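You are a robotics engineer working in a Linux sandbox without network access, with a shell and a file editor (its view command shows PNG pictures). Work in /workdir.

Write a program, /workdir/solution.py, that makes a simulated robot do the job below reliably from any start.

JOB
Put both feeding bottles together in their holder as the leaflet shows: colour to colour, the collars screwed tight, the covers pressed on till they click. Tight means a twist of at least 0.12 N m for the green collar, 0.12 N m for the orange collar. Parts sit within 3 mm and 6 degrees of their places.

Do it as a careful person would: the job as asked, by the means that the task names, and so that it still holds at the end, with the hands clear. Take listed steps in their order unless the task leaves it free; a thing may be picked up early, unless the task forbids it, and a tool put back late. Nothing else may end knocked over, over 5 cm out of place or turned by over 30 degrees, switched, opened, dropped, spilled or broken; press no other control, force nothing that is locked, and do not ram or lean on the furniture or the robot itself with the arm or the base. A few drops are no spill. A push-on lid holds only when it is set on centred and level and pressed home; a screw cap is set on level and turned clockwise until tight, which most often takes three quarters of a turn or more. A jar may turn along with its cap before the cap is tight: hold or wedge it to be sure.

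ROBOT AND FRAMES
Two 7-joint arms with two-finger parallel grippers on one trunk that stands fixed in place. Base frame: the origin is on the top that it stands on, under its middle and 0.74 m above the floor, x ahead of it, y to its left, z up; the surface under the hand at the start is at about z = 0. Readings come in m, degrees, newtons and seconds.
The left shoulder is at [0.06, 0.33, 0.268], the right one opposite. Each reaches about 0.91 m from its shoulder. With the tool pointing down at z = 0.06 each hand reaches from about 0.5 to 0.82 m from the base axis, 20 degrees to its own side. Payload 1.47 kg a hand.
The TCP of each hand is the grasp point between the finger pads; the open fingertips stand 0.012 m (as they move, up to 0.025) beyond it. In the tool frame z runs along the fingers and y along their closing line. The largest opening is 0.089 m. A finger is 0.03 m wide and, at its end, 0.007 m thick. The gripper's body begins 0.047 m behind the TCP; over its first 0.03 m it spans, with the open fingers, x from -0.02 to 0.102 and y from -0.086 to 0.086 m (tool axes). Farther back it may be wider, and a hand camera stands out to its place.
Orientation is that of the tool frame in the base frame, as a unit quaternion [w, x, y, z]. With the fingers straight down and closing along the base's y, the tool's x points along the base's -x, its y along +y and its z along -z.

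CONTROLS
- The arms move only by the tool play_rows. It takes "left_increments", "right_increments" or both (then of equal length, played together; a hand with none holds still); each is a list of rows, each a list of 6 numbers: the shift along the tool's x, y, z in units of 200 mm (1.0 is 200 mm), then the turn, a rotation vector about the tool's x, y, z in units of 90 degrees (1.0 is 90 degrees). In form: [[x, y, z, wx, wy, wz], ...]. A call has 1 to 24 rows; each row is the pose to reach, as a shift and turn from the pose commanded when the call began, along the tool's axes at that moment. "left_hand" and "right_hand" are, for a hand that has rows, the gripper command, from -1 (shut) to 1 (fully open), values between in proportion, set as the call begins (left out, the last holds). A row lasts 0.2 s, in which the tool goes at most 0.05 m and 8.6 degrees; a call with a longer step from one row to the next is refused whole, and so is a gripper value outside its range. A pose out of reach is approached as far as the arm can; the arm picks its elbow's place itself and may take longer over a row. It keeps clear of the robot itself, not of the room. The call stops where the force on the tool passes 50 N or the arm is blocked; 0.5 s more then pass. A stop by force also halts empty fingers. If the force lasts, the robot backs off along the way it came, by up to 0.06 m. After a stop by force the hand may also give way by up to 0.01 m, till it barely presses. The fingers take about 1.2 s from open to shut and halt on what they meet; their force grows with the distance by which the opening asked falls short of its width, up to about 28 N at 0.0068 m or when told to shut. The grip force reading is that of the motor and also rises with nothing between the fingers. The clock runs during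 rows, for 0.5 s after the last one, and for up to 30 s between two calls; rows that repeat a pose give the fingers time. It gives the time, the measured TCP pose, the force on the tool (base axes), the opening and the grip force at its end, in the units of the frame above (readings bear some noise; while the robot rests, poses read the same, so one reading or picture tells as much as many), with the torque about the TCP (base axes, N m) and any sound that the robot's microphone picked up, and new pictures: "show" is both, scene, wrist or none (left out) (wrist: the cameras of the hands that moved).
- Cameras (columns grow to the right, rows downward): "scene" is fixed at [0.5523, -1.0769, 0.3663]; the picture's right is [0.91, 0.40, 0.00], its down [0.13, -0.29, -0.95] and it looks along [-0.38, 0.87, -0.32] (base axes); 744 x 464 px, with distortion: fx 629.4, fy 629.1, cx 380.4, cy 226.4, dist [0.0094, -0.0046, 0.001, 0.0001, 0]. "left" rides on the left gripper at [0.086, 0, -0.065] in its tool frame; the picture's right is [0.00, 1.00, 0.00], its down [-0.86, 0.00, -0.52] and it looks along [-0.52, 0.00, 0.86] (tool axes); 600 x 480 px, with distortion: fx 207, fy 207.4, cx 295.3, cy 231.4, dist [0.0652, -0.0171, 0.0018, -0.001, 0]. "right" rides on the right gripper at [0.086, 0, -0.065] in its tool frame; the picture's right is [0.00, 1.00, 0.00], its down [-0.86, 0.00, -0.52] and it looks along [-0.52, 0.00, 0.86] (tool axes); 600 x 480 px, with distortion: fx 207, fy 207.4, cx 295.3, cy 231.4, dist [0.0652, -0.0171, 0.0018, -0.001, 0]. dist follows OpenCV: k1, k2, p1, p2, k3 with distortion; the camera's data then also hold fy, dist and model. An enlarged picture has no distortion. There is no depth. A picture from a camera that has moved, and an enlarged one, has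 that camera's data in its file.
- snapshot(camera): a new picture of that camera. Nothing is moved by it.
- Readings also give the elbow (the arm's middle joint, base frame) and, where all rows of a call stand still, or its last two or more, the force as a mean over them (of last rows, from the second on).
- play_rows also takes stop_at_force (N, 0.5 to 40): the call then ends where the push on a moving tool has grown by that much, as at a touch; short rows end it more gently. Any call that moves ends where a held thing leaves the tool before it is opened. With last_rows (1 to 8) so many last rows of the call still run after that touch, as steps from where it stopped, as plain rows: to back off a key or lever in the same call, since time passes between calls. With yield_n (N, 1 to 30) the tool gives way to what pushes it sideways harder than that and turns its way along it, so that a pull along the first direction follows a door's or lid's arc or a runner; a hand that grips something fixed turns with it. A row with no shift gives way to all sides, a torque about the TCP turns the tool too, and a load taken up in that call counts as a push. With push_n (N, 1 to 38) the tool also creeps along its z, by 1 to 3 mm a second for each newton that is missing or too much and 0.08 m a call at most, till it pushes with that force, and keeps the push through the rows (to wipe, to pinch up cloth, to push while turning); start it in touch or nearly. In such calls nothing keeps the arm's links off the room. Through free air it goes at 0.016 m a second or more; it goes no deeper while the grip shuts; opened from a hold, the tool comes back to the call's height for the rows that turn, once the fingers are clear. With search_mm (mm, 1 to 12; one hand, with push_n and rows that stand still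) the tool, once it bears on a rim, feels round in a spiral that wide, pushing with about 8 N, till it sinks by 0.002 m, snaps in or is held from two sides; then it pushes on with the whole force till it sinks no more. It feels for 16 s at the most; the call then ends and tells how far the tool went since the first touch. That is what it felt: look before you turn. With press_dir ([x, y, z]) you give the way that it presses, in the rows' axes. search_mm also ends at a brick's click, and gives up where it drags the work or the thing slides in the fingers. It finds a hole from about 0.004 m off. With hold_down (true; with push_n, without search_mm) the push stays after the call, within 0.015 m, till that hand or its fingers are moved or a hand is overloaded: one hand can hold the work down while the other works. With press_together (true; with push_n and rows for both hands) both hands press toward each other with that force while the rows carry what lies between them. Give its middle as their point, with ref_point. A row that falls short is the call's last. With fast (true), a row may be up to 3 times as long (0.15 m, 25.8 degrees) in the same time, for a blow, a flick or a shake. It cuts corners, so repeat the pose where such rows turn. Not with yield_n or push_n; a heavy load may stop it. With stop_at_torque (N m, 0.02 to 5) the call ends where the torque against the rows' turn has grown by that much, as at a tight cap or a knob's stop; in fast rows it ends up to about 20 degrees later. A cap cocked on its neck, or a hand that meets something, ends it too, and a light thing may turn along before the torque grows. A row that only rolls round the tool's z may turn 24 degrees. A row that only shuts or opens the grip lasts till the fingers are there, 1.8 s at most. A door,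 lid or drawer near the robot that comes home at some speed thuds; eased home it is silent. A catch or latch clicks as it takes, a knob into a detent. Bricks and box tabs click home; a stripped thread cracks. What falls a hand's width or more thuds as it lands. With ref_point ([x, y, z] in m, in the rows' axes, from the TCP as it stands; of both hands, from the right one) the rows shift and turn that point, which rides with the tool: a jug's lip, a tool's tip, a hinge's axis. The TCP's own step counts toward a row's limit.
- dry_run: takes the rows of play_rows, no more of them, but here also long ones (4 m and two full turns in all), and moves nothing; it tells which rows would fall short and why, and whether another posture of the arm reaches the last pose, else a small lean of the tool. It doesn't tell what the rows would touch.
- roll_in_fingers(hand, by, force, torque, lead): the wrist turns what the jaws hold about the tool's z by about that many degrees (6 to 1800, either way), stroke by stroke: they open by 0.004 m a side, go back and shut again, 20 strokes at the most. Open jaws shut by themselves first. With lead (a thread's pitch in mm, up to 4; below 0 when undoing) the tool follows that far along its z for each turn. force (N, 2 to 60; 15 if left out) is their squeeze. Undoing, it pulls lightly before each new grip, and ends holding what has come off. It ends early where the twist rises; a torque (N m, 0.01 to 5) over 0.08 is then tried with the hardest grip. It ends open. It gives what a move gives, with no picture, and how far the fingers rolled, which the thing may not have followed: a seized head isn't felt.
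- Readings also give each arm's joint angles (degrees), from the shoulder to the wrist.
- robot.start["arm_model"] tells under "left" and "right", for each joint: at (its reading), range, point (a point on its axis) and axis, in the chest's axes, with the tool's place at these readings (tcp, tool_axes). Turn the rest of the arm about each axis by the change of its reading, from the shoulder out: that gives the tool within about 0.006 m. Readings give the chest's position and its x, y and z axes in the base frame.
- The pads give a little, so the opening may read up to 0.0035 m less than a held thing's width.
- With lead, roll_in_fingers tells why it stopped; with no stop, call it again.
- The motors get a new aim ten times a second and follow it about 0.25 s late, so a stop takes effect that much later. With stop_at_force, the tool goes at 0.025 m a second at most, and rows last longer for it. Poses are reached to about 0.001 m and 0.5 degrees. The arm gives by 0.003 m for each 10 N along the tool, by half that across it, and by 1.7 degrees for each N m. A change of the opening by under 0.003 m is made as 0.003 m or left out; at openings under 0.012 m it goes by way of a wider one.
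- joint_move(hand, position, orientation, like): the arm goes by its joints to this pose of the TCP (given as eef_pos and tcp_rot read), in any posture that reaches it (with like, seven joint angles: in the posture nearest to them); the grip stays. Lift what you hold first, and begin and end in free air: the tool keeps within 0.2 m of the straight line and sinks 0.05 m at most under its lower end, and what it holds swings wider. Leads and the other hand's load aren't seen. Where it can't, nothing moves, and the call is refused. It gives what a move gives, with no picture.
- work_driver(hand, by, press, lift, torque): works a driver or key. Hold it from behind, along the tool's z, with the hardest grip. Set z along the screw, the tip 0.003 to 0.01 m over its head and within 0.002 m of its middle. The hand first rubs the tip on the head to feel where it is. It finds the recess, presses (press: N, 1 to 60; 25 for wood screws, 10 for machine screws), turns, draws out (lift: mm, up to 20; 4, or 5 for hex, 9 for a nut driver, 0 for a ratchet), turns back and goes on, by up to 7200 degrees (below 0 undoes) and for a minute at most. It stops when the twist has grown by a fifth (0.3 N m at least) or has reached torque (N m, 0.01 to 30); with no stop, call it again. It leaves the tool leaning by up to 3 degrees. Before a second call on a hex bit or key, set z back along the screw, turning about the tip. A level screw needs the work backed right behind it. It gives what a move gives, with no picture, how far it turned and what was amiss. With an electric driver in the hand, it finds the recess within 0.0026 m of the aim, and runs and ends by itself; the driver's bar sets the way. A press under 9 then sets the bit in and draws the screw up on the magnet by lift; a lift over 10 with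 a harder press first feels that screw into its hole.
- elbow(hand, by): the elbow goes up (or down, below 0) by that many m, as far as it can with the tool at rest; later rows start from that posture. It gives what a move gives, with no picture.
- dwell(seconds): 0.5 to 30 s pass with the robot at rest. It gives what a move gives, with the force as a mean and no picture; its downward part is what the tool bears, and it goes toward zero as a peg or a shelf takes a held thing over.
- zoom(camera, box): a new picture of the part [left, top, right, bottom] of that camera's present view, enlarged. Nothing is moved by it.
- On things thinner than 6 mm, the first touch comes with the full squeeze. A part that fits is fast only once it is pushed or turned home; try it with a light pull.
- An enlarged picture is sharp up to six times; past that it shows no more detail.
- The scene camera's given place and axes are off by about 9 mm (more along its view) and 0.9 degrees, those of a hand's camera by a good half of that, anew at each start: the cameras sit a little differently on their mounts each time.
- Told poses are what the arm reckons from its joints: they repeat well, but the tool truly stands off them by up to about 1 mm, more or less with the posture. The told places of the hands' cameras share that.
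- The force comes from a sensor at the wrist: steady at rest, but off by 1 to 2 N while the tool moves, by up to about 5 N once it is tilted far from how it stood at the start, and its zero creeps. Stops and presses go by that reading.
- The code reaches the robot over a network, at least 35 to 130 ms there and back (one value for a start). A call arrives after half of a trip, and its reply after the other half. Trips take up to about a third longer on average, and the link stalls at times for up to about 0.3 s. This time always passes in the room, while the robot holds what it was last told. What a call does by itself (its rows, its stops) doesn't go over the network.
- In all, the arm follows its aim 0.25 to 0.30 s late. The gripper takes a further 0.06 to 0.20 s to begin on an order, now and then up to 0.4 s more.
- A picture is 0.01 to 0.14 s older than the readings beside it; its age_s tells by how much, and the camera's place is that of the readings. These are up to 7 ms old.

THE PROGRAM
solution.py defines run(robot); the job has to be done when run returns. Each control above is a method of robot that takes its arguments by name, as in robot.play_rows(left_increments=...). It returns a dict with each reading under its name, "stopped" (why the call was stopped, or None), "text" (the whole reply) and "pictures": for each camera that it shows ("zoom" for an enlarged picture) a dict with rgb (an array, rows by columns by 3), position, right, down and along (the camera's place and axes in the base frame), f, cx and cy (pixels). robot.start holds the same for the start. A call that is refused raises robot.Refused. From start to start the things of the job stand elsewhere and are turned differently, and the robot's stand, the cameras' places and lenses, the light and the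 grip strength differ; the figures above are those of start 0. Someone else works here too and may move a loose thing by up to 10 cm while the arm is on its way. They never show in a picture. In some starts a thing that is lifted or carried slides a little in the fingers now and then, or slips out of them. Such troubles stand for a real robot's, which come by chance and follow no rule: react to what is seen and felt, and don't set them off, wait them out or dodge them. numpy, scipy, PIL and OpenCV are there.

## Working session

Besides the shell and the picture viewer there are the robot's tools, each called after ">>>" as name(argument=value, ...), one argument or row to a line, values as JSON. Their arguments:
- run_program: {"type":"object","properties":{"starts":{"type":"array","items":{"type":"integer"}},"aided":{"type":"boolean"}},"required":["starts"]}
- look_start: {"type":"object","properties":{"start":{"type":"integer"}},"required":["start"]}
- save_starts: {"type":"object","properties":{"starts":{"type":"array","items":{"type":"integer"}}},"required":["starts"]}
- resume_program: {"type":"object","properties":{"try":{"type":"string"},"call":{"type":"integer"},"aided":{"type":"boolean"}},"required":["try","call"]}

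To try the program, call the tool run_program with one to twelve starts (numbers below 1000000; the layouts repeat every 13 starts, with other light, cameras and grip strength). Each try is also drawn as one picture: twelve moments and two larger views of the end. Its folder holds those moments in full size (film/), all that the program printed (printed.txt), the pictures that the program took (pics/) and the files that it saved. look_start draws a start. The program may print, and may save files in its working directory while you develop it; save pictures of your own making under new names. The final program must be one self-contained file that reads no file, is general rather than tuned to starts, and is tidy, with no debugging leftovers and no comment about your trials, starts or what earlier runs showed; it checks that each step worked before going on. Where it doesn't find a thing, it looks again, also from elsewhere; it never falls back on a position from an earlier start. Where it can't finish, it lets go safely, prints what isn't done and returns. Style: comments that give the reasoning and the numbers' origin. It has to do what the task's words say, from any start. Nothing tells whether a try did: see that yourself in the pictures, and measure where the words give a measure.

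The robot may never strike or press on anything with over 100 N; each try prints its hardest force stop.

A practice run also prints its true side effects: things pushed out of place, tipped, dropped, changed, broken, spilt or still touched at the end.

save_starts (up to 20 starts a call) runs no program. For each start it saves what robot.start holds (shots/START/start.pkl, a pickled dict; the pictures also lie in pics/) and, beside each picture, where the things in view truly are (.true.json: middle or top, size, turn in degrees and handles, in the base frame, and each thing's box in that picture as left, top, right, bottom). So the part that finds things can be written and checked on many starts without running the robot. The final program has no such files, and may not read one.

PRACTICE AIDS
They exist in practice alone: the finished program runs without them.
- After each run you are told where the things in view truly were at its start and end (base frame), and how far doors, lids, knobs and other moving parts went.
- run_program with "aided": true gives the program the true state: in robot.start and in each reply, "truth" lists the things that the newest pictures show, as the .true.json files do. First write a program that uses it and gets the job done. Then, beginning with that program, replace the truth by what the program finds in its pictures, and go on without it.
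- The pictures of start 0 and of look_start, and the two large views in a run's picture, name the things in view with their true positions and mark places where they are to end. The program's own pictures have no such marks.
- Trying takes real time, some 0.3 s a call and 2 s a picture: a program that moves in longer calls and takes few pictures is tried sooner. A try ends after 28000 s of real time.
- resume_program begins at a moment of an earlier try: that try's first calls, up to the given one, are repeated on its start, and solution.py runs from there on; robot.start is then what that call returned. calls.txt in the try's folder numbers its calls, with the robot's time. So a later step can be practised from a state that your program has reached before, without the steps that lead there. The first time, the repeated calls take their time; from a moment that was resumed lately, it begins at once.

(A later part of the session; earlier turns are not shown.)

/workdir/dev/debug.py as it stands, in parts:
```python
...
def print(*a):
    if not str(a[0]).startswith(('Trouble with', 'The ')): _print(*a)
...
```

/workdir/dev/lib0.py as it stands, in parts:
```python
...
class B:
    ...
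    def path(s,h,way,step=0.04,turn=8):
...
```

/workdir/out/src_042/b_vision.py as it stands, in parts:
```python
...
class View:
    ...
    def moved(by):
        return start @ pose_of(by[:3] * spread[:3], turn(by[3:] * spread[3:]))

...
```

View /workdir/runs/047_start110/film.png

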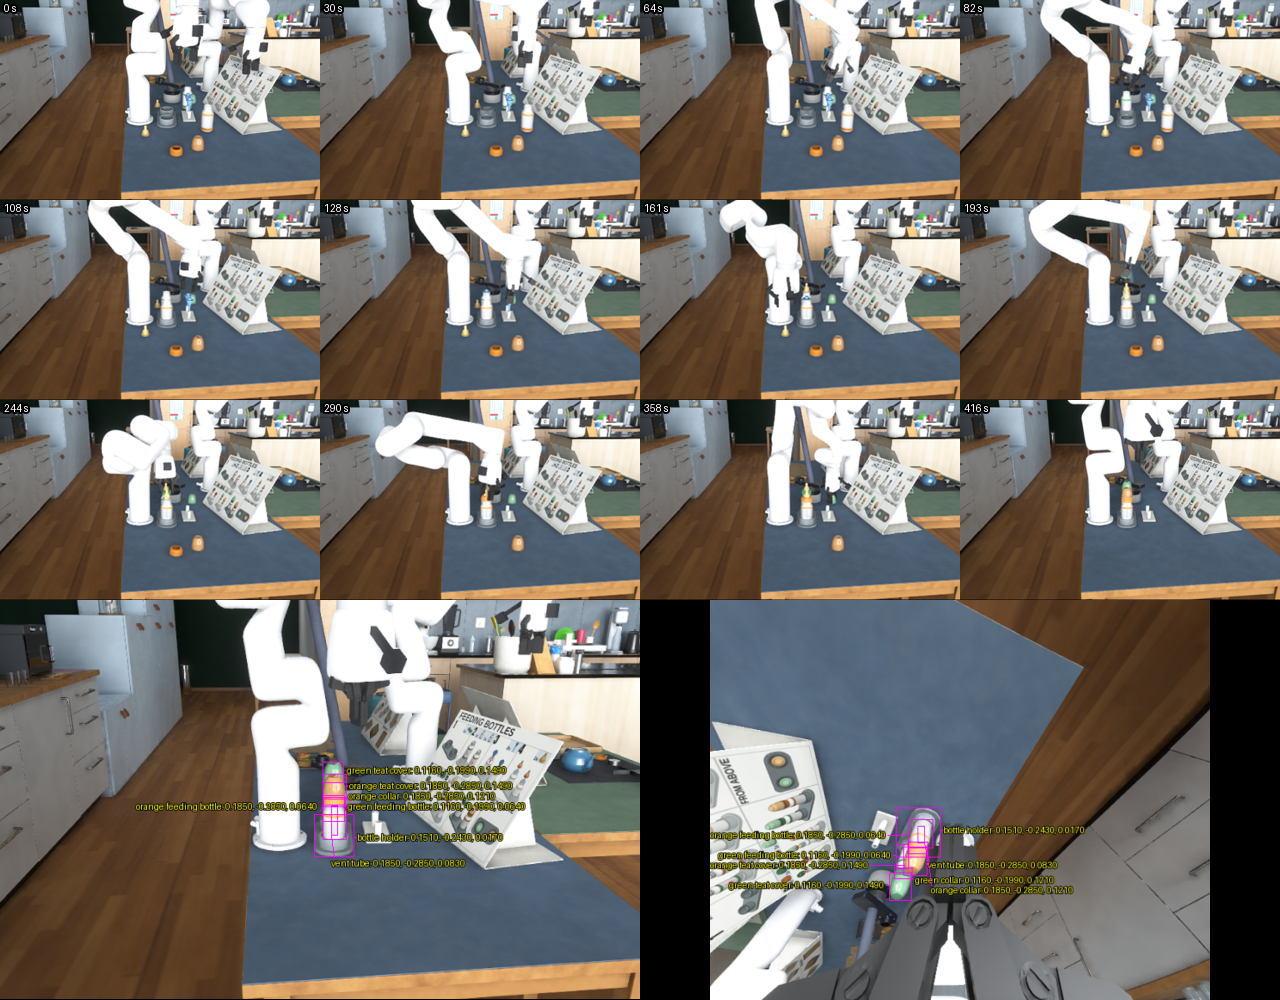

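>>> run_program(
  starts=[114,115,116,117,118,119,120,121,122],
)

```text
start 114: the program ran to its end; ended at 492 s after 386 calls; force stops 0; side effects: none; picture: runs/048_start114/film.png
truly, at the start (base frame, m): bottle holder middle [0.249, -0.301, 0.017], turned -52.0 degrees; green feeding bottle middle [0.181, -0.104, 0.056], turned -45.0 degrees; vent tube middle [0.338, -0.211, 0.059], turned -28.0 degrees; teat middle [0.083, -0.21, 0.021], turned -39.0 degrees; orange feeding bottle middle [0.488, -0.379, 0.056], turned -25.0 degrees; vent tube middle [0.4, -0.244, 0.059], turned -28.0 degrees; teat middle [0.345, -0.409, 0.021], turned -55.0 degrees; green collar middle [0.006, -0.175, 0.011], turned 30.0 degrees; green teat cover middle [0.176, 0.0, 0.023], turned 49.0 degrees; orange collar middle [0.331, -0.594, 0.011], turned 56.0 degrees; orange teat cover middle [0.38, -0.481, 0.023], turned 35.0 degrees; feeding bottle leaflet middle [0.481, -0.085, 0.133], turned -48.0 degrees; drying stand middle [0.369, -0.228, 0.022], turned -28.0 degrees
truly, at the end (base frame, m): bottle holder middle [0.251, -0.301, 0.017], turned -52.0 degrees; green feeding bottle middle [0.218, -0.257, 0.064], turned -60.0 degrees; vent tube middle [0.217, -0.257, 0.083], turned -34.0 degrees; orange feeding bottle middle [0.285, -0.345, 0.064], turned -34.0 degrees; vent tube middle [0.285, -0.344, 0.083], turned -55.0 degrees; teat middle [0.285, -0.344, 0.144], turned -68.0 degrees; green collar middle [0.218, -0.257, 0.121], turned 132.0 degrees; green teat cover middle [0.218, -0.257, 0.149], turned 4.0 degrees; orange collar middle [0.285, -0.345, 0.121], turned -95.0 degrees; orange teat cover middle [0.285, -0.345, 0.149],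 turned 62.0 degrees; tea set leaflet middle [0.257, 0.54, 0.133], turned 135.0 degrees; drying stand middle [0.369, -0.228, 0.022], turned -28.0 degrees
Trouble with the teat of the green bottle: the teat of the green bottle is not where it was.
The green collar is tight, at 0.30 N m.
The orange collar is tight, at 0.30 N m.
The green cover has clicked on.
The orange cover has clicked on.
Both bottles are put together.

start 115: the program ran to its end; ended at 397 s after 308 calls; force stops 0; side effects: none; picture: runs/048_start115/film.png
truly, at the start (base frame, m): bottle holder middle [0.245, -0.289, 0.017], turned -61.0 degrees; green feeding bottle middle [0.196, -0.114, 0.056], turned -63.0 degrees; vent tube middle [0.296, -0.143, 0.059], turned -43.0 degrees; teat middle [0.143, -0.164, 0.021], turned -85.0 degrees; orange feeding bottle middle [0.451, -0.282, 0.056], turned -37.0 degrees; vent tube middle [0.347, -0.191, 0.059], turned -43.0 degrees; teat middle [0.413, -0.475, 0.021], turned -68.0 degrees; green teat cover middle [0.053, -0.09, 0.023], turned 73.0 degrees; orange collar middle [0.418, -0.588, 0.011], turned 45.0 degrees; orange teat cover middle [0.462, -0.384, 0.023], turned 73.0 degrees; feeding bottle leaflet middle [0.45, -0.052, 0.133], turned -49.0 degrees; drying stand middle [0.321, -0.167, 0.022], turned -43.0 degrees
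truly, at the end (base frame, m): bottle holder middle [0.246, -0.288, 0.017], turned -61.0 degrees; green feeding bottle middle [0.22, -0.239, 0.064], turned -81.0 degrees; vent tube middle [0.22, -0.24, 0.083], turned -23.0 degrees; orange feeding bottle middle [0.274, -0.336, 0.064], turned -67.0 degrees; vent tube middle [0.274, -0.336, 0.083], turned -94.0 degrees; teat middle [0.274, -0.336, 0.144], turned -64.0 degrees; green collar middle [0.22, -0.239, 0.121], turned 119.0 degrees; green teat cover middle [0.22, -0.239, 0.149], turned 15.0 degrees; orange collar middle [0.274, -0.336, 0.121], turned -122.0 degrees; orange teat cover middle [0.274, -0.336, 0.149], turned 77.0 degrees; tea set leaflet middle [0.257, 0.54, 0.133], turned 135.0 degrees
The green collar is tight, at 0.30 N m.
The orange collar is tight, at 0.30 N m.
The green cover has clicked on.
The orange cover has clicked on.
Both bottles are put together.

start 116: the program ran to its end; ended at 438 s after 294 calls; force stops 0; side effects: none; picture: runs/048_start116/film.png
truly, at the start (base frame, m): bottle holder middle [0.322, -0.421, 0.017], turned -74.0 degrees; green feeding bottle middle [0.336, -0.163, 0.056], turned -49.0 degrees; vent tube middle [0.463, -0.276, 0.059], turned -70.0 degrees; teat middle [0.359, -0.248, 0.021], turned -46.0 degrees; orange feeding bottle middle [0.506, -0.481, 0.056], turned -17.0 degrees; vent tube middle [0.487, -0.342, 0.059], turned -70.0 degrees; teat middle [0.427, -0.536, 0.021], turned -82.0 degrees; green teat cover middle [0.17, -0.254, 0.023], turned 16.0 degrees; orange collar middle [0.463, -0.623, 0.011], turned 53.0 degrees; orange teat cover middle [0.576, -0.548, 0.023], turned 60.0 degrees; feeding bottle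 leaflet middle [0.593, -0.161, 0.133], turned -39.0 degrees; drying stand middle [0.475, -0.309, 0.022], turned -70.0 degrees
truly, at the end (base frame, m): bottle holder middle [0.319, -0.414, 0.017], turned -79.0 degrees; green feeding bottle middle [0.309, -0.359, 0.064], turned -108.0 degrees; vent tube middle [0.309, -0.359, 0.083], turned -62.0 degrees; teat middle [0.309, -0.359, 0.144], turned -88.0 degrees; orange feeding bottle middle [0.33, -0.468, 0.064], turned -52.0 degrees; vent tube middle [0.33, -0.468, 0.083], turned -126.0 degrees; teat middle [0.33, -0.468, 0.144], turned -102.0 degrees; green collar middle [0.309, -0.359, 0.121], turned 96.0 degrees; green teat cover middle [0.309, -0.359, 0.149], turned -21.0 degrees; orange collar middle [0.33, -0.468, 0.121], turned -146.0 degrees; orange teat cover middle [0.33, -0.468, 0.149], turned 55.0 degrees; tea set leaflet middle [0.328, 0.469, 0.133], turned 135.0 degrees; drying stand middle [0.474, -0.309, 0.022], turned -70.0 degrees
The green collar is tight, at 0.30 N m.
The orange collar is tight, at 0.30 N m.
The green cover has clicked on.
The orange cover has clicked on.
Both bottles are put together.

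start 117: the program ran to its end; ended at 399 s after 311 calls; force stops 0; side effects: none; picture: runs/048_start117/film.png
truly, at the start (base frame, m): bottle holder middle [0.266, -0.317, 0.017], turned -27.0 degrees; green feeding bottle middle [0.233, -0.082, 0.056], turned -72.0 degrees; vent tube middle [0.302, -0.166, 0.059], turned -39.0 degrees; teat middle [0.156, -0.161, 0.021], turned -49.0 degrees; orange feeding bottle middle [0.495, -0.337, 0.056], turned -49.0 degrees; vent tube middle [0.356, -0.21, 0.059], turned -39.0 degrees; teat middle [0.44, -0.376, 0.021], turned -68.0 degrees; green teat cover middle [0.087, -0.198, 0.023], turned 70.0 degrees; orange collar middle [0.32, -0.584, 0.011], turned 56.0 degrees; orange teat cover middle [0.473, -0.543, 0.023], turned 48.0 degrees; feeding bottle leaflet middle [0.416, -0.012, 0.133], turned -38.0 degrees; drying stand middle [0.329, -0.188, 0.022], turned -39.0 degrees
truly, at the end (base frame, m): bottle holder middle [0.267, -0.317, 0.017], turned -28.0 degrees; green feeding bottle middle [0.219, -0.291, 0.064], turned -119.0 degrees; vent tube middle [0.219, -0.291, 0.083], turned -63.0 degrees; orange feeding bottle middle [0.316, -0.343, 0.064], turned -74.0 degrees; vent tube middle [0.316, -0.342, 0.083], turned -91.0 degrees; teat middle [0.317, -0.342, 0.144], turned -86.0 degrees; green collar middle [0.219, -0.291, 0.121], turned 62.0 degrees; green teat cover middle [0.219, -0.291, 0.149], turned 2.0 degrees; orange collar middle [0.316, -0.343, 0.121], turned -107.0 degrees; orange teat cover middle [0.316, -0.343, 0.149], turned 72.0 degrees; tea set leaflet middle [0.257, 0.54, 0.133], turned 135.0 degrees
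The green collar is tight, at 0.30 N m.
The orange collar is tight, at 0.30 N m.
The green cover has clicked on.
The orange cover has clicked on.
Both bottles are put together.

start 118: the program ran to its end; ended at 453 s after 321 calls; force stops 0; side effects: none; picture: runs/048_start118/film.png
truly, at the start (base frame, m): bottle holder middle [0.248, -0.311, 0.017], turned -31.0 degrees; green feeding bottle middle [0.279, -0.12, 0.056], turned -61.0 degrees; vent tube middle [0.372, -0.203, 0.059], turned -57.0 degrees; teat middle [0.111, -0.173, 0.021], turned -55.0 degrees; orange feeding bottle middle [0.437, -0.434, 0.056], turned -44.0 degrees; vent tube middle [0.411, -0.261, 0.059], turned -57.0 degrees; teat middle [0.247, -0.487, 0.021], turned -78.0 degrees; green teat cover middle [0.173, -0.112, 0.023], turned 51.0 degrees; orange collar middle [0.355, -0.527, 0.011], turned 43.0 degrees; orange teat cover middle [0.533, -0.492, 0.023], turned 82.0 degrees; feeding bottle leaflet middle [0.458, -0.049, 0.133], turned -47.0 degrees; drying stand middle [0.391, -0.232, 0.022], turned -57.0 degrees
truly, at the end (base frame, m): bottle holder middle [0.246, -0.317, 0.017], turned -36.0 degrees; green feeding bottle middle [0.202, -0.284, 0.064], turned -88.0 degrees; vent tube middle [0.202, -0.284, 0.083], turned -37.0 degrees; orange feeding bottle middle [0.291, -0.35, 0.064], turned -53.0 degrees; vent tube middle [0.291, -0.349, 0.083], turned -102.0 degrees; green collar middle [0.202, -0.284, 0.121], turned 178.0 degrees; green teat cover middle [0.202, -0.284, 0.149], turned 3.0 degrees; orange collar middle [0.291, -0.35, 0.121], turned -129.0 degrees; orange teat cover middle [0.291, -0.35, 0.149], turned 98.0 degrees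; tea set leaflet middle [0.257, 0.54, 0.133], turned 135.0 degrees; drying stand middle [0.391, -0.232, 0.022], turned -57.0 degrees
The green collar is tight, at 0.30 N m.
The orange collar is tight, at 0.30 N m.
The green cover has clicked on.
The orange cover has clicked on.
Both bottles are put together.

start 119: the program ran to its end; ended at 407 s after 312 calls; force stops 0; side effects: none; picture: runs/048_start119/film.png
truly, at the start (base frame, m): bottle holder middle [0.258, -0.348, 0.017], turned -66.0 degrees; green feeding bottle middle [0.164, -0.096, 0.056], turned -63.0 degrees; vent tube middle [0.35, -0.165, 0.059], turned -71.0 degrees; teat middle [0.058, -0.212, 0.021], turned -17.0 degrees; orange feeding bottle middle [0.451, -0.284, 0.056], turned -60.0 degrees; vent tube middle [0.372, -0.231, 0.059], turned -71.0 degrees; teat middle [0.388, -0.451, 0.021], turned -78.0 degrees; green teat cover middle [0.209, 0.01, 0.023], turned 16.0 degrees; orange collar middle [0.4, -0.542, 0.011], turned 17.0 degrees; orange teat cover middle [0.522, -0.476, 0.023], turned 74.0 degrees; feeding bottle leaflet middle [0.461, -0.027, 0.133], turned -46.0 degrees; drying stand middle [0.361, -0.198, 0.022], turned -71.0 degrees
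truly, at the end (base frame, m): bottle holder middle [0.259, -0.349, 0.017], turned -66.0 degrees; green feeding bottle middle [0.238, -0.298, 0.064], turned -118.0 degrees; vent tube middle [0.238, -0.298, 0.083], turned -62.0 degrees; orange feeding bottle middle [0.282, -0.399, 0.064], turned -102.0 degrees; vent tube middle [0.283, -0.399, 0.083], turned -123.0 degrees; teat middle [0.283, -0.399, 0.144], turned -93.0 degrees; green collar middle [0.238, -0.298, 0.121], turned 84.0 degrees; green teat cover middle [0.238, -0.298, 0.149], turned -55.0 degrees; orange collar middle [0.282, -0.399, 0.121], turned -165.0 degrees; orange teat cover middle [0.282, -0.399, 0.149], turned 73.0 degrees; tea set leaflet middle [0.257, 0.54, 0.133], turned 135.0 degrees
The green collar is tight, at 0.30 N m.
The orange collar is tight, at 0.30 N m.
The green cover has clicked on.
The orange cover has clicked on.
Both bottles are put together.

start 120: the program ran to its end; ended at 435 s after 346 calls; force stops 0; side effects: none; picture: runs/048_start120/film.png
truly, at the start (base frame, m): bottle holder middle [0.221, -0.289, 0.017], turned -42.0 degrees; green feeding bottle middle [0.283, -0.13, 0.056], turned -53.0 degrees; vent tube middle [0.338, -0.194, 0.059], turned -56.0 degrees; teat middle [0.141, -0.13, 0.021], turned -14.0 degrees; orange feeding bottle middle [0.463, -0.355, 0.056], turned -83.0 degrees; vent tube middle [0.377, -0.252, 0.059], turned -56.0 degrees; teat middle [0.292, -0.52, 0.021], turned -25.0 degrees; green teat cover middle [0.163, -0.049, 0.023], turned 46.0 degrees; orange collar middle [0.387, -0.59, 0.011], turned 32.0 degrees; orange teat cover middle [0.477, -0.511, 0.023], turned 69.0 degrees; feeding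 bottle leaflet middle [0.54, -0.14, 0.133], turned -51.0 degrees; drying stand middle [0.358, -0.223, 0.022], turned -56.0 degrees
truly, at the end (base frame, m): bottle holder middle [0.221, -0.293, 0.017], turned -43.0 degrees; green feeding bottle middle [0.181, -0.255, 0.064], turned -140.0 degrees; vent tube middle [0.182, -0.255, 0.083], turned -22.0 degrees; orange feeding bottle middle [0.262, -0.33, 0.064], turned -102.0 degrees; vent tube middle [0.262, -0.33, 0.083], turned -94.0 degrees; teat middle [0.261, -0.33, 0.144], turned -5.0 degrees; green collar middle [0.181, -0.255, 0.121], turned 116.0 degrees; green teat cover middle [0.181, -0.255, 0.149], turned 3.0 degrees; orange collar middle [0.262, -0.33, 0.121], turned -130.0 degrees; orange teat cover middle [0.262, -0.33, 0.149], turned 93.0 degrees; tea set leaflet middle [0.257, 0.54, 0.133], turned 135.0 degrees; drying stand middle [0.357, -0.223, 0.022], turned -56.0 degrees
The green collar is tight, at 0.30 N m.
The orange collar is tight, at 0.30 N m.
The green cover has clicked on.
The orange cover has clicked on.
Both bottles are put together.

start 121: the program ran to its end; ended at 411 s after 320 calls; force stops 0; side effects: none; picture: runs/048_start121/film.png
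truly, at the start (base frame, m): bottle holder middle [0.251, -0.285, 0.017], turned -53.0 degrees; green feeding bottle middle [0.192, -0.081, 0.056], turned -45.0 degrees; vent tube middle [0.322, -0.195, 0.059], turned -45.0 degrees; teat middle [0.159, -0.15, 0.021], turned -18.0 degrees; orange feeding bottle middle [0.404, -0.364, 0.056], turned -47.0 degrees; vent tube middle [0.371, -0.244, 0.059], turned -45.0 degrees; teat middle [0.26, -0.461, 0.021], turned -79.0 degrees; green collar middle [0.012, -0.091, 0.011], turned 44.0 degrees; green teat cover middle [0.113, -0.015, 0.023], turned 34.0 degrees; orange collar middle [0.4, -0.517, 0.011], turned 15.0 degrees; orange teat cover middle [0.445, -0.428, 0.023], turned 61.0 degrees; feeding bottle leaflet middle [0.444, -0.08, 0.133], turned -50.0 degrees; drying stand middle [0.346, -0.219, 0.022], turned -45.0 degrees
truly, at the end (base frame, m): bottle holder middle [0.252, -0.288, 0.017], turned -53.0 degrees; green feeding bottle middle [0.219, -0.243, 0.064], turned -60.0 degrees; vent tube middle [0.218, -0.243, 0.083], turned -48.0 degrees; orange feeding bottle middle [0.286, -0.331, 0.064], turned -76.0 degrees; vent tube middle [0.285, -0.331, 0.083], turned -92.0 degrees; green collar middle [0.219, -0.243, 0.121], turned 152.0 degrees; green teat cover middle [0.219, -0.243, 0.149], turned -18.0 degrees; orange collar middle [0.286, -0.331, 0.121], turned -170.0 degrees; orange teat cover middle [0.286, -0.331, 0.149], turned 75.0 degrees; tea set leaflet middle [0.257, 0.54, 0.133], turned 135.0 degrees; drying stand middle [0.346, -0.219, 0.022], turned -45.0 degrees
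The green collar is tight, at 0.30 N m.
The orange collar is tight, at 0.30 N m.
The green cover has clicked on.
The orange cover has clicked on.
Both bottles are put together.

start 122: the program ran to its end; ended at 434 s after 324 calls; force stops 0; side effects: none; picture: runs/048_start122/film.png
truly, at the start (base frame, m): bottle holder middle [0.248, -0.306, 0.017], turned -65.0 degrees; green feeding bottle middle [0.251, -0.084, 0.056], turned -33.0 degrees; vent tube middle [0.33, -0.141, 0.059], turned -50.0 degrees; teat middle [0.083, -0.212, 0.021], turned -45.0 degrees; orange feeding bottle middle [0.447, -0.278, 0.056], turned -53.0 degrees; vent tube middle [0.375, -0.195, 0.059], turned -50.0 degrees; teat middle [0.34, -0.504, 0.021], turned -45.0 degrees; green teat cover middle [0.141, -0.051, 0.023], turned 18.0 degrees; orange collar middle [0.447, -0.424, 0.011], turned 44.0 degrees; orange teat cover middle [0.519, -0.502, 0.023], turned 57.0 degrees; feeding bottle leaflet middle [0.429, -0.022, 0.133], turned -45.0 degrees; drying stand middle [0.353, -0.168, 0.022], turned -50.0 degrees
truly, at the end (base frame, m): bottle holder middle [0.245, -0.308, 0.017], turned -66.0 degrees; green feeding bottle middle [0.223, -0.257, 0.064], turned -54.0 degrees; vent tube middle [0.223, -0.257, 0.083], turned -41.0 degrees; orange feeding bottle middle [0.267, -0.358, 0.064], turned -114.0 degrees; vent tube middle [0.267, -0.357, 0.083], turned -131.0 degrees; teat middle [0.267, -0.357, 0.144], turned -67.0 degrees; green collar middle [0.223, -0.257, 0.121], turned 51.0 degrees; green teat cover middle [0.223, -0.257, 0.149], turned -31.0 degrees; orange collar middle [0.267, -0.358, 0.121], turned -176.0 degrees; orange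 teat cover middle [0.267, -0.358, 0.149], turned 78.0 degrees; tea set leaflet middle [0.257, 0.54, 0.133], turned 135.0 degrees
The green collar is tight, at 0.30 N m.
The orange collar is tight, at 0.30 N m.
The green cover has clicked on.
Trouble with the orange cover: the orange cover is not where it was.
The orange cover has clicked on.
Both bottles are put together.
```

```bash
cd /workdir; ls runs/048_start116/pics | grep png | tail -30 | tr '\n' ' '; echo; tail -60 runs/048_start116/calls.txt | cut -c1-140
```

```text
179_zoom.png 183_zoom.png 184_zoom.png 190_zoom.png 193_zoom.png 220_zoom.png 224_zoom.png 227_zoom.png 229_zoom.png 232_zoom.png 233_zoom.png 239_zoom.png 242_zoom.png 268_zoom.png 272_zoom.png 276_zoom.png 278_zoom.png 281_zoom.png 282_zoom.png 289_zoom.png 292_zoom.png 298_zoom.png 302_zoom.png 305_zoom.png 307_zoom.png 311_zoom.png 312_zoom.png 320_zoom.png 323_zoom.png 328_zoom.png 
235 366.2 s zoom
236 366.5 s dry_run
237 366.7 s dry_run
238 370.0 s play_rows
239 370.1 s zoom
240 371.6 s play_rows
241 374.6 s play_rows
242 374.8 s zoom
243 376.8 s play_rows
244 377.0 s zoom
245 377.2 s dry_run
246 381.2 s play_rows
247 381.4 s zoom
248 381.7 s zoom
249 384.6 s play_rows
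250 386.0 s play_rows
251 387.5 s play_rows
252 389.6 s dwell
253 390.9 s play_rows
254 392.1 s play_rows
255 392.2 s zoom
256 392.5 s dry_run
257 393.8 s play_rows
258 394.0 s zoom
259 395.2 s play_rows
260 396.7 s play_rows
261 399.7 s play_rows
262 401.0 s play_rows
263 401.1 s zoom
264 401.5 s dry_run
265 401.6 s dry_run
266 403.7 s play_rows
267 403.8 s zoom
268 405.5 s play_rows
269 408.4 s play_rows
270 408.5 s zoom
271 410.8 s play_rows
272 410.9 s zoom
273 411.9 s elbow
274 412.1 s dry_run
275 415.3 s play_rows
276 415.5 s zoom
277 415.8 s zoom
278 417.8 s play_rows
279 419.5 s play_rows
280 420.9 s play_rows
281 423.0 s dwell
282 424.3 s play_rows
283 425.7 s play_rows
284 425.9 s zoom
285 426.2 s dry_run
286 427.2 s play_rows
287 427.4 s zoom
288 428.6 s play_rows
289 429.9 s play_rows
290 433.0 s play_rows
291 434.4 s play_rows
292 434.5 s zoom
293 436.2 s play_rows
294 437.5 s joint_move
```

View /workdir/runs/048_start116/film.png

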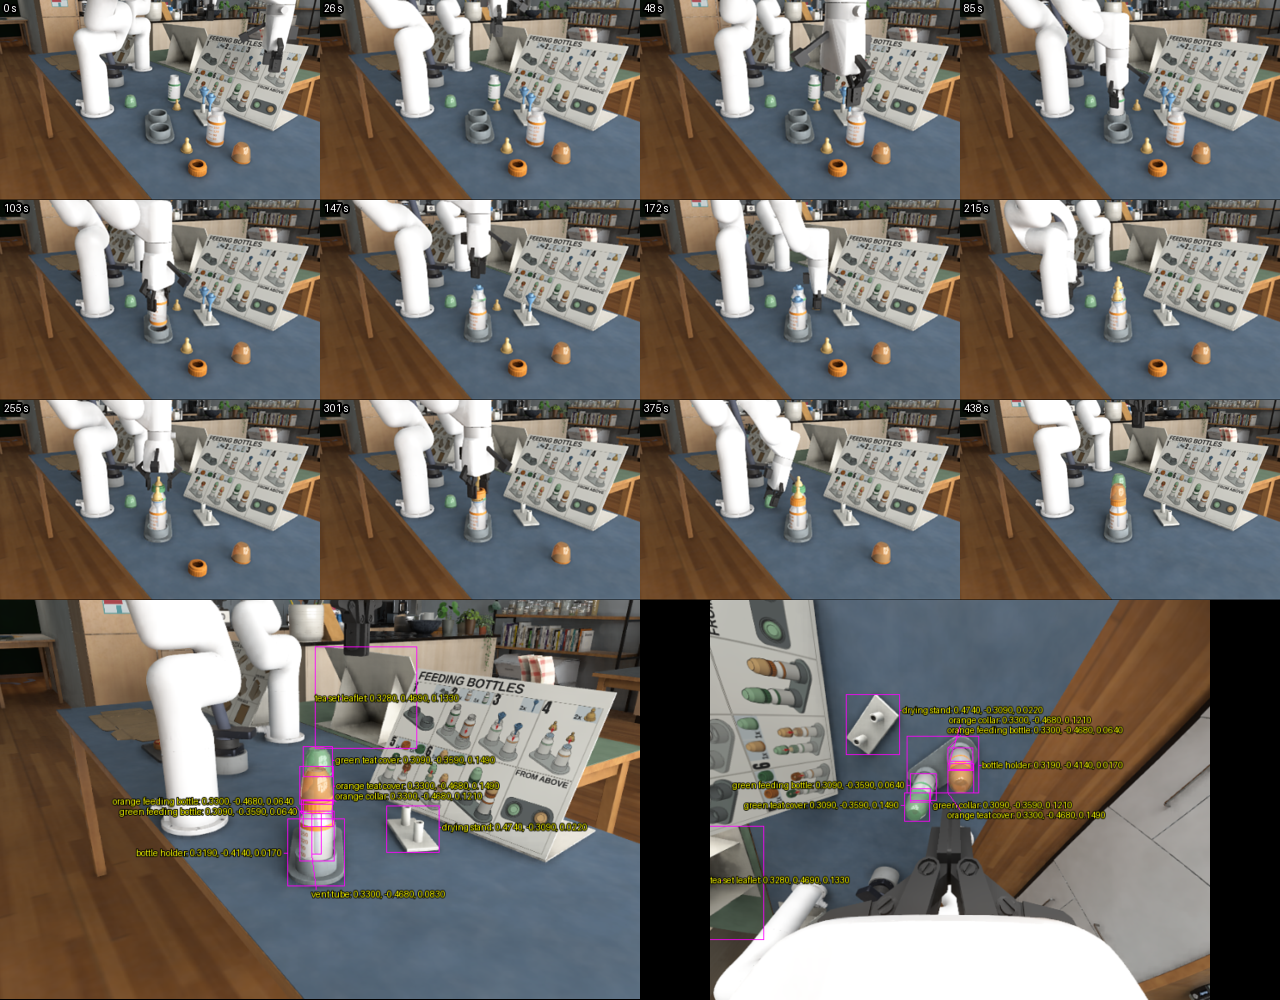

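```bash
cd /workdir && python3 - <<'E'
import glob,os
from PIL import Image, ImageDraw
runs=['047_start113']+[f'048_start{n}' for n in range(114,123)]
W,H=200,160
out=Image.new('RGB',(W*6,H*5))
for i,r in enumerate(runs):
    fs=sorted(glob.glob(f'runs/{r}/pics/*_zoom.png'),key=lambda f:int(os.path.basename(f).split('_')[0]))
    n=[int(os.path.basename(f).split('_')[0]) for f in fs]
    after=[fs[k] for k in range(1,len(fs)) if n[k]-n[k-1]>=22 and n[k]>150][-2:]
    pick=after+[fs[-1]]
    for j,f in enumerate(pick):
        im=Image.open(f).convert('RGB').resize((W,H))
        ImageDraw.Draw(im).text((3,3),r[-3:]+' '+os.path.basename(f)[:3],fill=(255,0,0))
        out.paste(im,((i%2*3+j)*W,i//2*H))
out.save('out/last_ten.png')
E
```

```text
(no output)
```

View /workdir/out/last_ten.png

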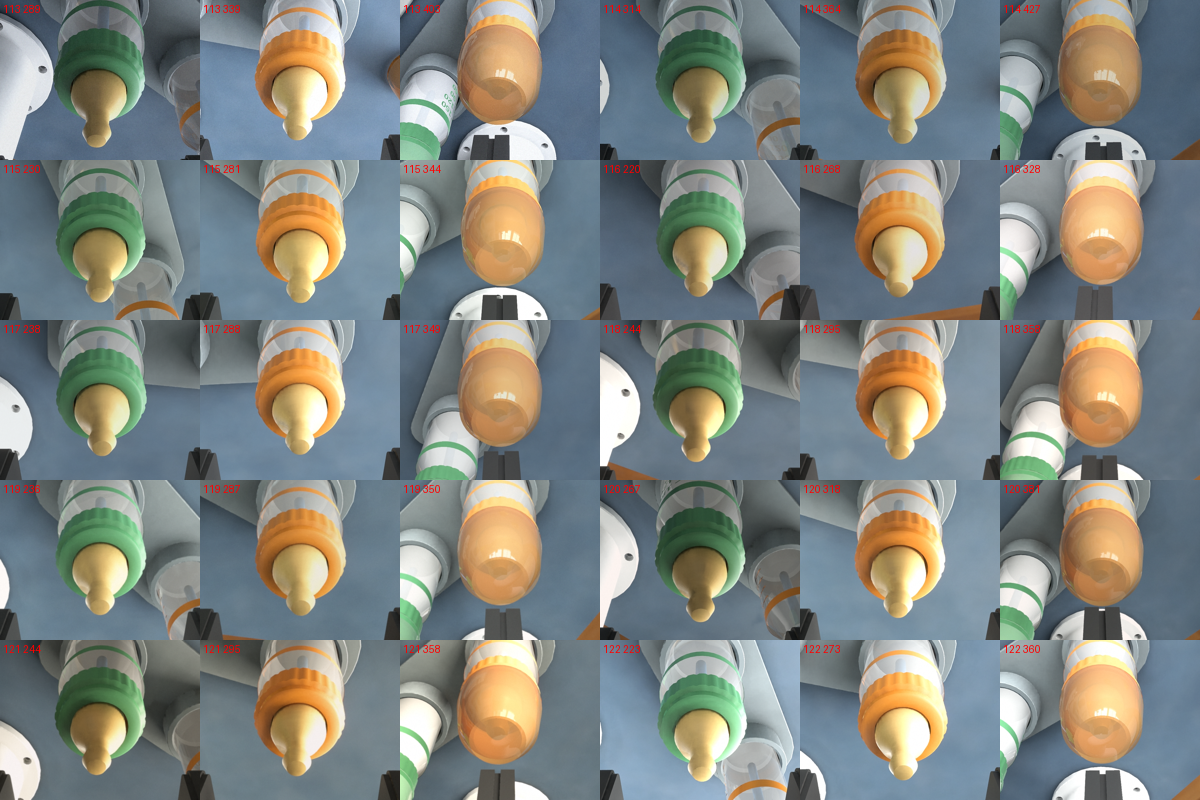

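```bash
cd /workdir && for r in 047_start108 048_start114 048_start122; do echo $r; ls runs/$r/pics | grep -E '_right.png' | tr '\n' ' '; echo; done; cat dev/x2.py; cat dev/hl.sh
```

```text
047_start108
000_right.png 006_right.png 008_right.png 011_right.png 013_right.png 015_right.png 306_right.png 308_right.png 310_right.png 312_right.png 314_right.png 
048_start114
000_right.png 006_right.png 008_right.png 011_right.png 013_right.png 015_right.png 175_right.png 177_right.png 179_right.png 181_right.png 184_right.png 
048_start122
000_right.png 006_right.png 008_right.png 011_right.png 013_right.png 015_right.png 320_right.png 322_right.png 324_right.png 326_right.png 328_right.png 
DROPS = {}
def exp(self, part):
    if not DROPS:
        DROPS['rng'] = rng = np.random.default_rng(int(abs(self.arm.camera_error[0, 3]) * 1e4) + DEV.get('seed', 0))
        for k in STEPS:
            if rng.random() < DEV.get('p', {}).get(k.name, 1): DROPS[k, COLOURS[rng.integers(2)]] = rng.uniform(0.2, 0.9)
    if not (self.held is part and self.exact and (part.kind, part.colour) in DROPS): return
    share = DROPS.pop((part.kind, part.colour))
    yaw = self.seat_yaw(part, self.hold, False)
    yaw = self.seat_yaw(part, self.hold, True) if yaw is None else yaw
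    seat, wait = self.seat_of(part)
    way = self.route(raised(hand_at(seat, yaw, self.hold), wait))
    steps = in_steps(self.arm.pose(), in_steps(self.arm.pose(), way[:1], 0.025, 8) + way, 0.03, 8)
    n = min(int(share * len(steps)), len(steps) - 1)
    self.arm.move(steps[:n + 1])
    try: self.arm.play(steps[n + 1:n + 4] or steps[-1:], right_hand=min(2 * (max(self.arm.opening, 2 * part.solid.radius) + 0.008) / OPEN - 1, 1))
    except Dropped: pass
    say(f'TESTDROP {part} share {share:.2f} at', self.arm.pose()[:3, 3] * 1e3)
    raise Dropped('TEST drop')
#!/bin/bash
# high-level log
grep -vE "^    #|^  stroke|^  hold|^  measure|^  stack" /workdir/runs/$1/log.txt | sed -e 's/ of the / /g' -e 's/the //g' -e 's/; commanded pose.*//' -e 's/  */ /g' | cut -c1-${2:-170}
```

```bash
cd /workdir && python3 - <<'E'
from PIL import Image, ImageDraw
sel=[('047_start108',['008','308']),('048_start114',['011','179']),('048_start122',['006','320'])]
out=Image.new('RGB',(1350,720))
for i,(r,ns) in enumerate(sel):
    for j,n in enumerate(ns):
        im=Image.open(f'runs/{r}/pics/{n}_right.png').convert('RGB').resize((450,360))
        ImageDraw.Draw(im).text((3,3),r[-3:]+' '+n,fill=(255,0,0))
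        out.paste(im,(i*450,j*360))
out.save('out/moved.png')
E
```

```text
(no output)
```

View /workdir/out/moved.png

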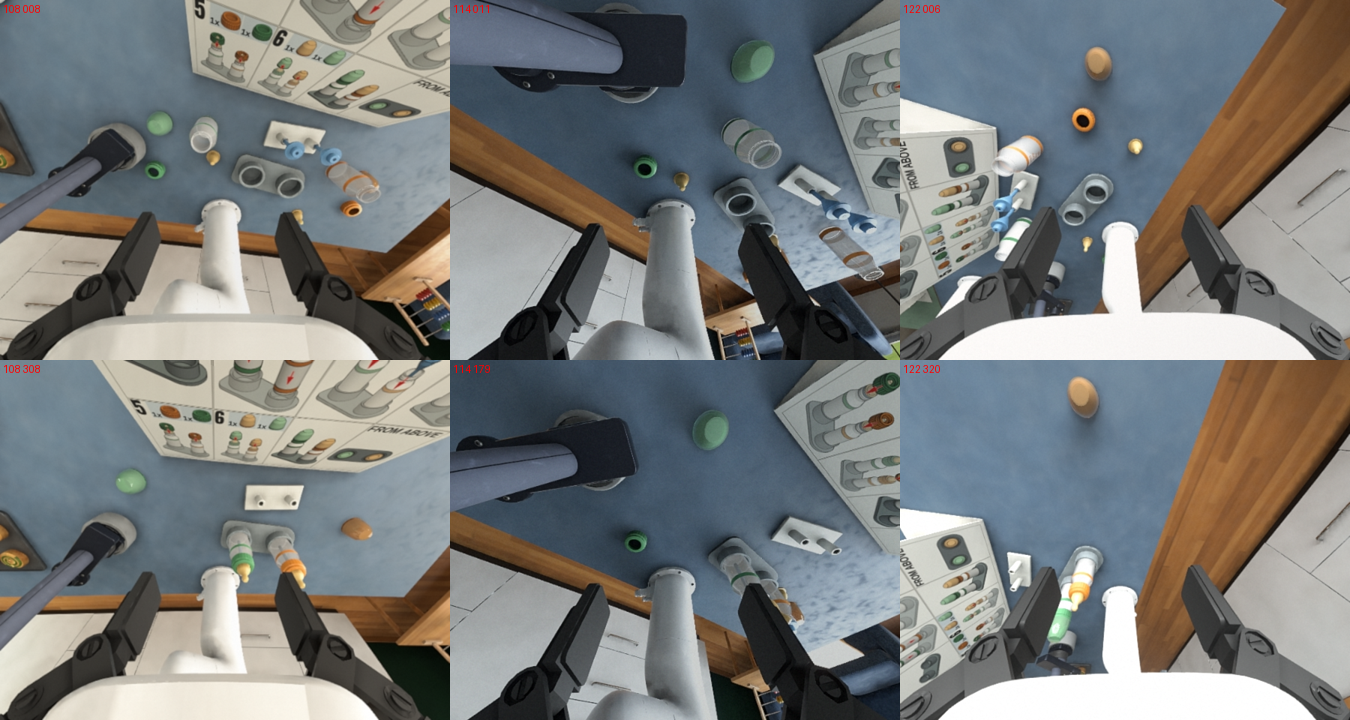

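```bash
cd /workdir && ls runs/048_start114/pics | grep png | awk -F_ '$1>160 && $1<260' | tr '\n' ' '; python3 - <<'E'
from PIL import Image, ImageDraw
import glob,os
fs=[f for f in sorted(glob.glob('runs/048_start114/pics/*.png')) if 165<int(os.path.basename(f)[:3])<235][:12]
out=Image.new('RGB',(1400,840))
for i,f in enumerate(fs):
    im=Image.open(f).convert('RGB').resize((350,280))
    ImageDraw.Draw(im).text((3,3),os.path.basename(f),fill=(255,0,0))
    out.paste(im,(i%4*350,i//4*280))
out.save('out/moved114.png')
E
```

```text
161_zoom.png 169_zoom.png 175_right.png 177_right.png 179_right.png 181_right.png 184_right.png 187_zoom.png 190_zoom.png 194_zoom.png 197_zoom.png 216_zoom.png 219_zoom.png 223_zoom.png 227_zoom.png 229_zoom.png 232_zoom.png 233_zoom.png 241_zoom.png 246_zoom.png 249_zoom.png 252_zoom.png 255_zoom.png 256_zoom.png 
```

View /workdir/out/moved114.png

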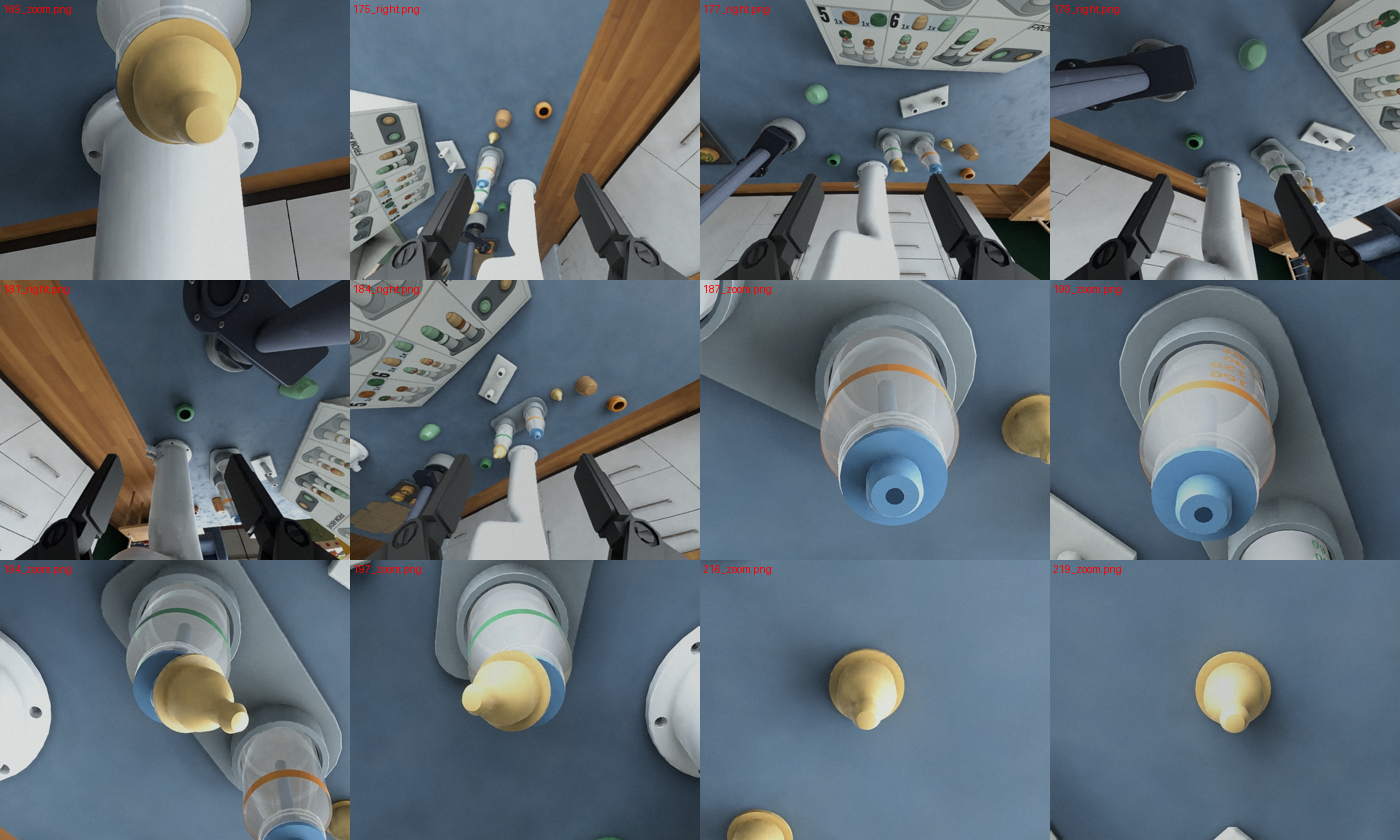

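```bash
cd /workdir; ls runs/048_start114/pics | grep png | awk -F_ '$1>140 && $1<172' | tr '\n' ' '; sed -n 128,158p runs/048_start114/calls.txt | tr '\n' ';'; python3 - <<'E'
from PIL import Image, ImageDraw
import glob,os
fs=[f for f in sorted(glob.glob('runs/048_start114/pics/*.png')) if int(os.path.basename(f)[:3])<170][-6:]
fs+=[f for f in sorted(glob.glob('runs/048_start114/pics/*.png')) if 226<int(os.path.basename(f)[:3])<242][-5:]
out=Image.new('RGB',(1400,840))
for i,f in enumerate(fs):
    im=Image.open(f).convert('RGB').resize((350,280))
    ImageDraw.Draw(im).text((3,3),os.path.basename(f),fill=(255,0,0))
    out.paste(im,(i%4*350,i//4*280))
out.save('out/moved114b.png')
E
```

```text
145_zoom.png 151_zoom.png 154_zoom.png 156_zoom.png 160_zoom.png 161_zoom.png 169_zoom.png 128 127.5 s dry_run;129 127.7 s dry_run;130 130.1 s play_rows;131 130.2 s zoom;132 131.8 s play_rows;133 134.4 s play_rows;134 134.5 s zoom;135 136.2 s play_rows;136 136.3 s zoom;137 136.5 s dry_run;138 139.7 s play_rows;139 139.8 s zoom;140 140.1 s zoom;141 141.5 s play_rows;142 143.0 s play_rows;143 144.3 s play_rows;144 146.4 s dwell;145 147.6 s play_rows;146 148.8 s play_rows;147 149.0 s zoom;148 151.3 s dwell;149 152.8 s play_rows;150 154.5 s joint_move;151 155.8 s play_rows;152 155.9 s snapshot;153 159.1 s play_rows;154 159.2 s snapshot;155 160.7 s play_rows;156 160.8 s snapshot;157 162.2 s play_rows;158 162.4 s snapshot;
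```

View /workdir/out/moved114b.png

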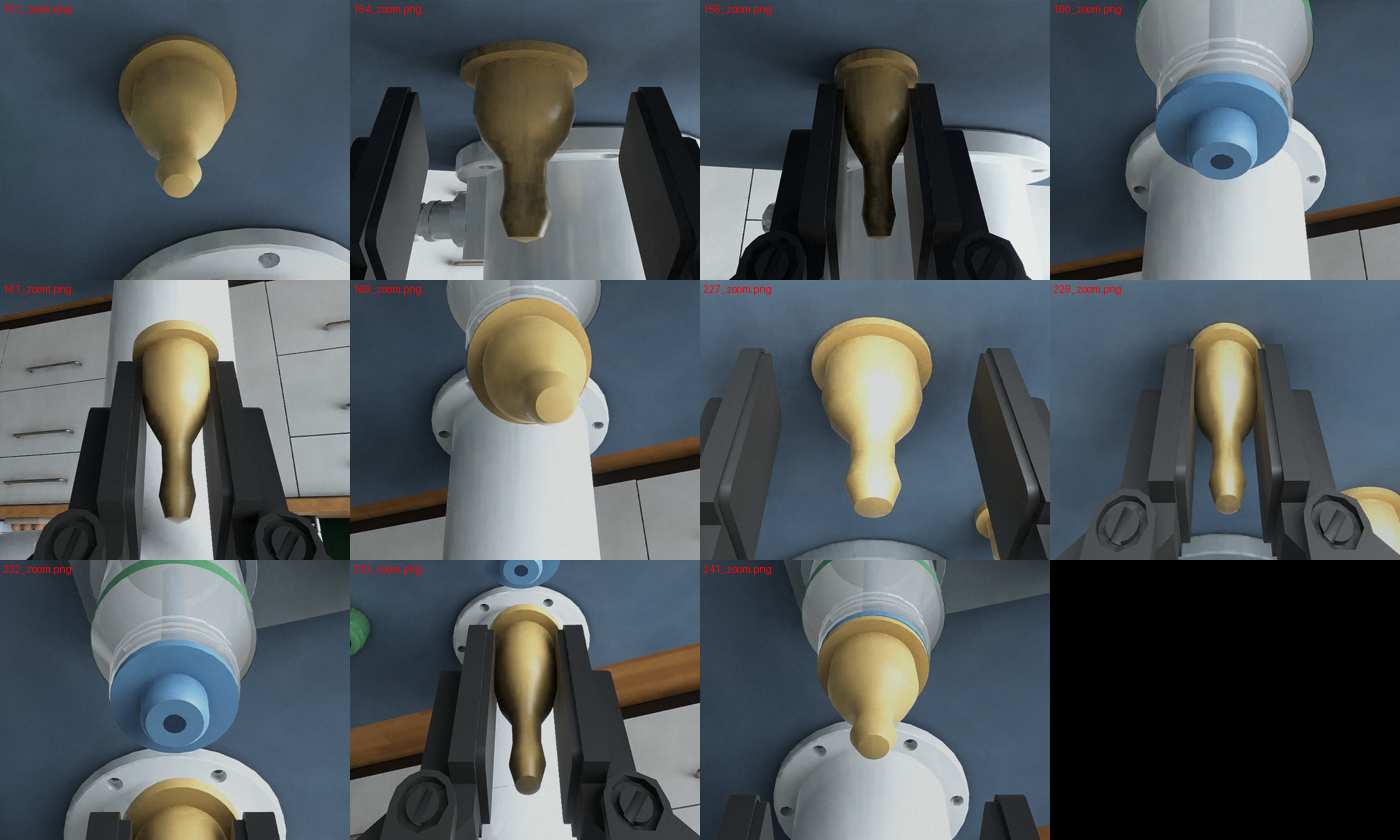

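```bash
cd /workdir && cat > solution.py <<'E'
import numpy as np
from scipy.spatial.transform import Rotation
def show(tag, r):
    print(tag, 'clock', r.get('clock'), 'pos', np.round(np.array(r['right_eef_pos'])*1e3,1), 'w', r['right_width'], 'gf', r['right_grip_force'], 'F', r['right_ft_force'], r.get('stopped'))
def look(robot, tag):
    r = robot.zoom(camera='right', box=[200, 220, 400, 380])
    for t in r.get('truth', []):
        if t.get('name','').startswith(('teat','vent','green feeding')): print('   ', tag, {k: t[k] for k in t if k not in ('box',)})
def run(robot):
    s = robot.start
    w,x,y,z = s['right_tcp_rot']; R = Rotation.from_quat([x,y,z,w]).as_matrix()
    print(np.round(R,3))
    show('start', s); look(robot, 'a')
    width = s['right_width']
    for k in range(1):
        r = robot.play_rows(right_increments=[[0]*6], right_hand=2*(width/0.7+0.002)/0.089-1); show('open1', r); look(robot,'b')
    for k in range(3):
        r = robot.dwell(seconds=0.5); show('dwell', r); look(robot,'c')
    r = robot.play_rows(right_increments=[[0]*6], right_hand=2*(width/0.7+0.016)/0.089-1); show('open2', r); look(robot,'d')
    up = R.T @ np.array([0,0,0.057])
    r = robot.play_rows(right_increments=[list(up*i/3/0.2)+[0,0,0] for i in (1,2,3)]); show('lift', r); look(robot,'e')
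E
```

```text
(no output)
```

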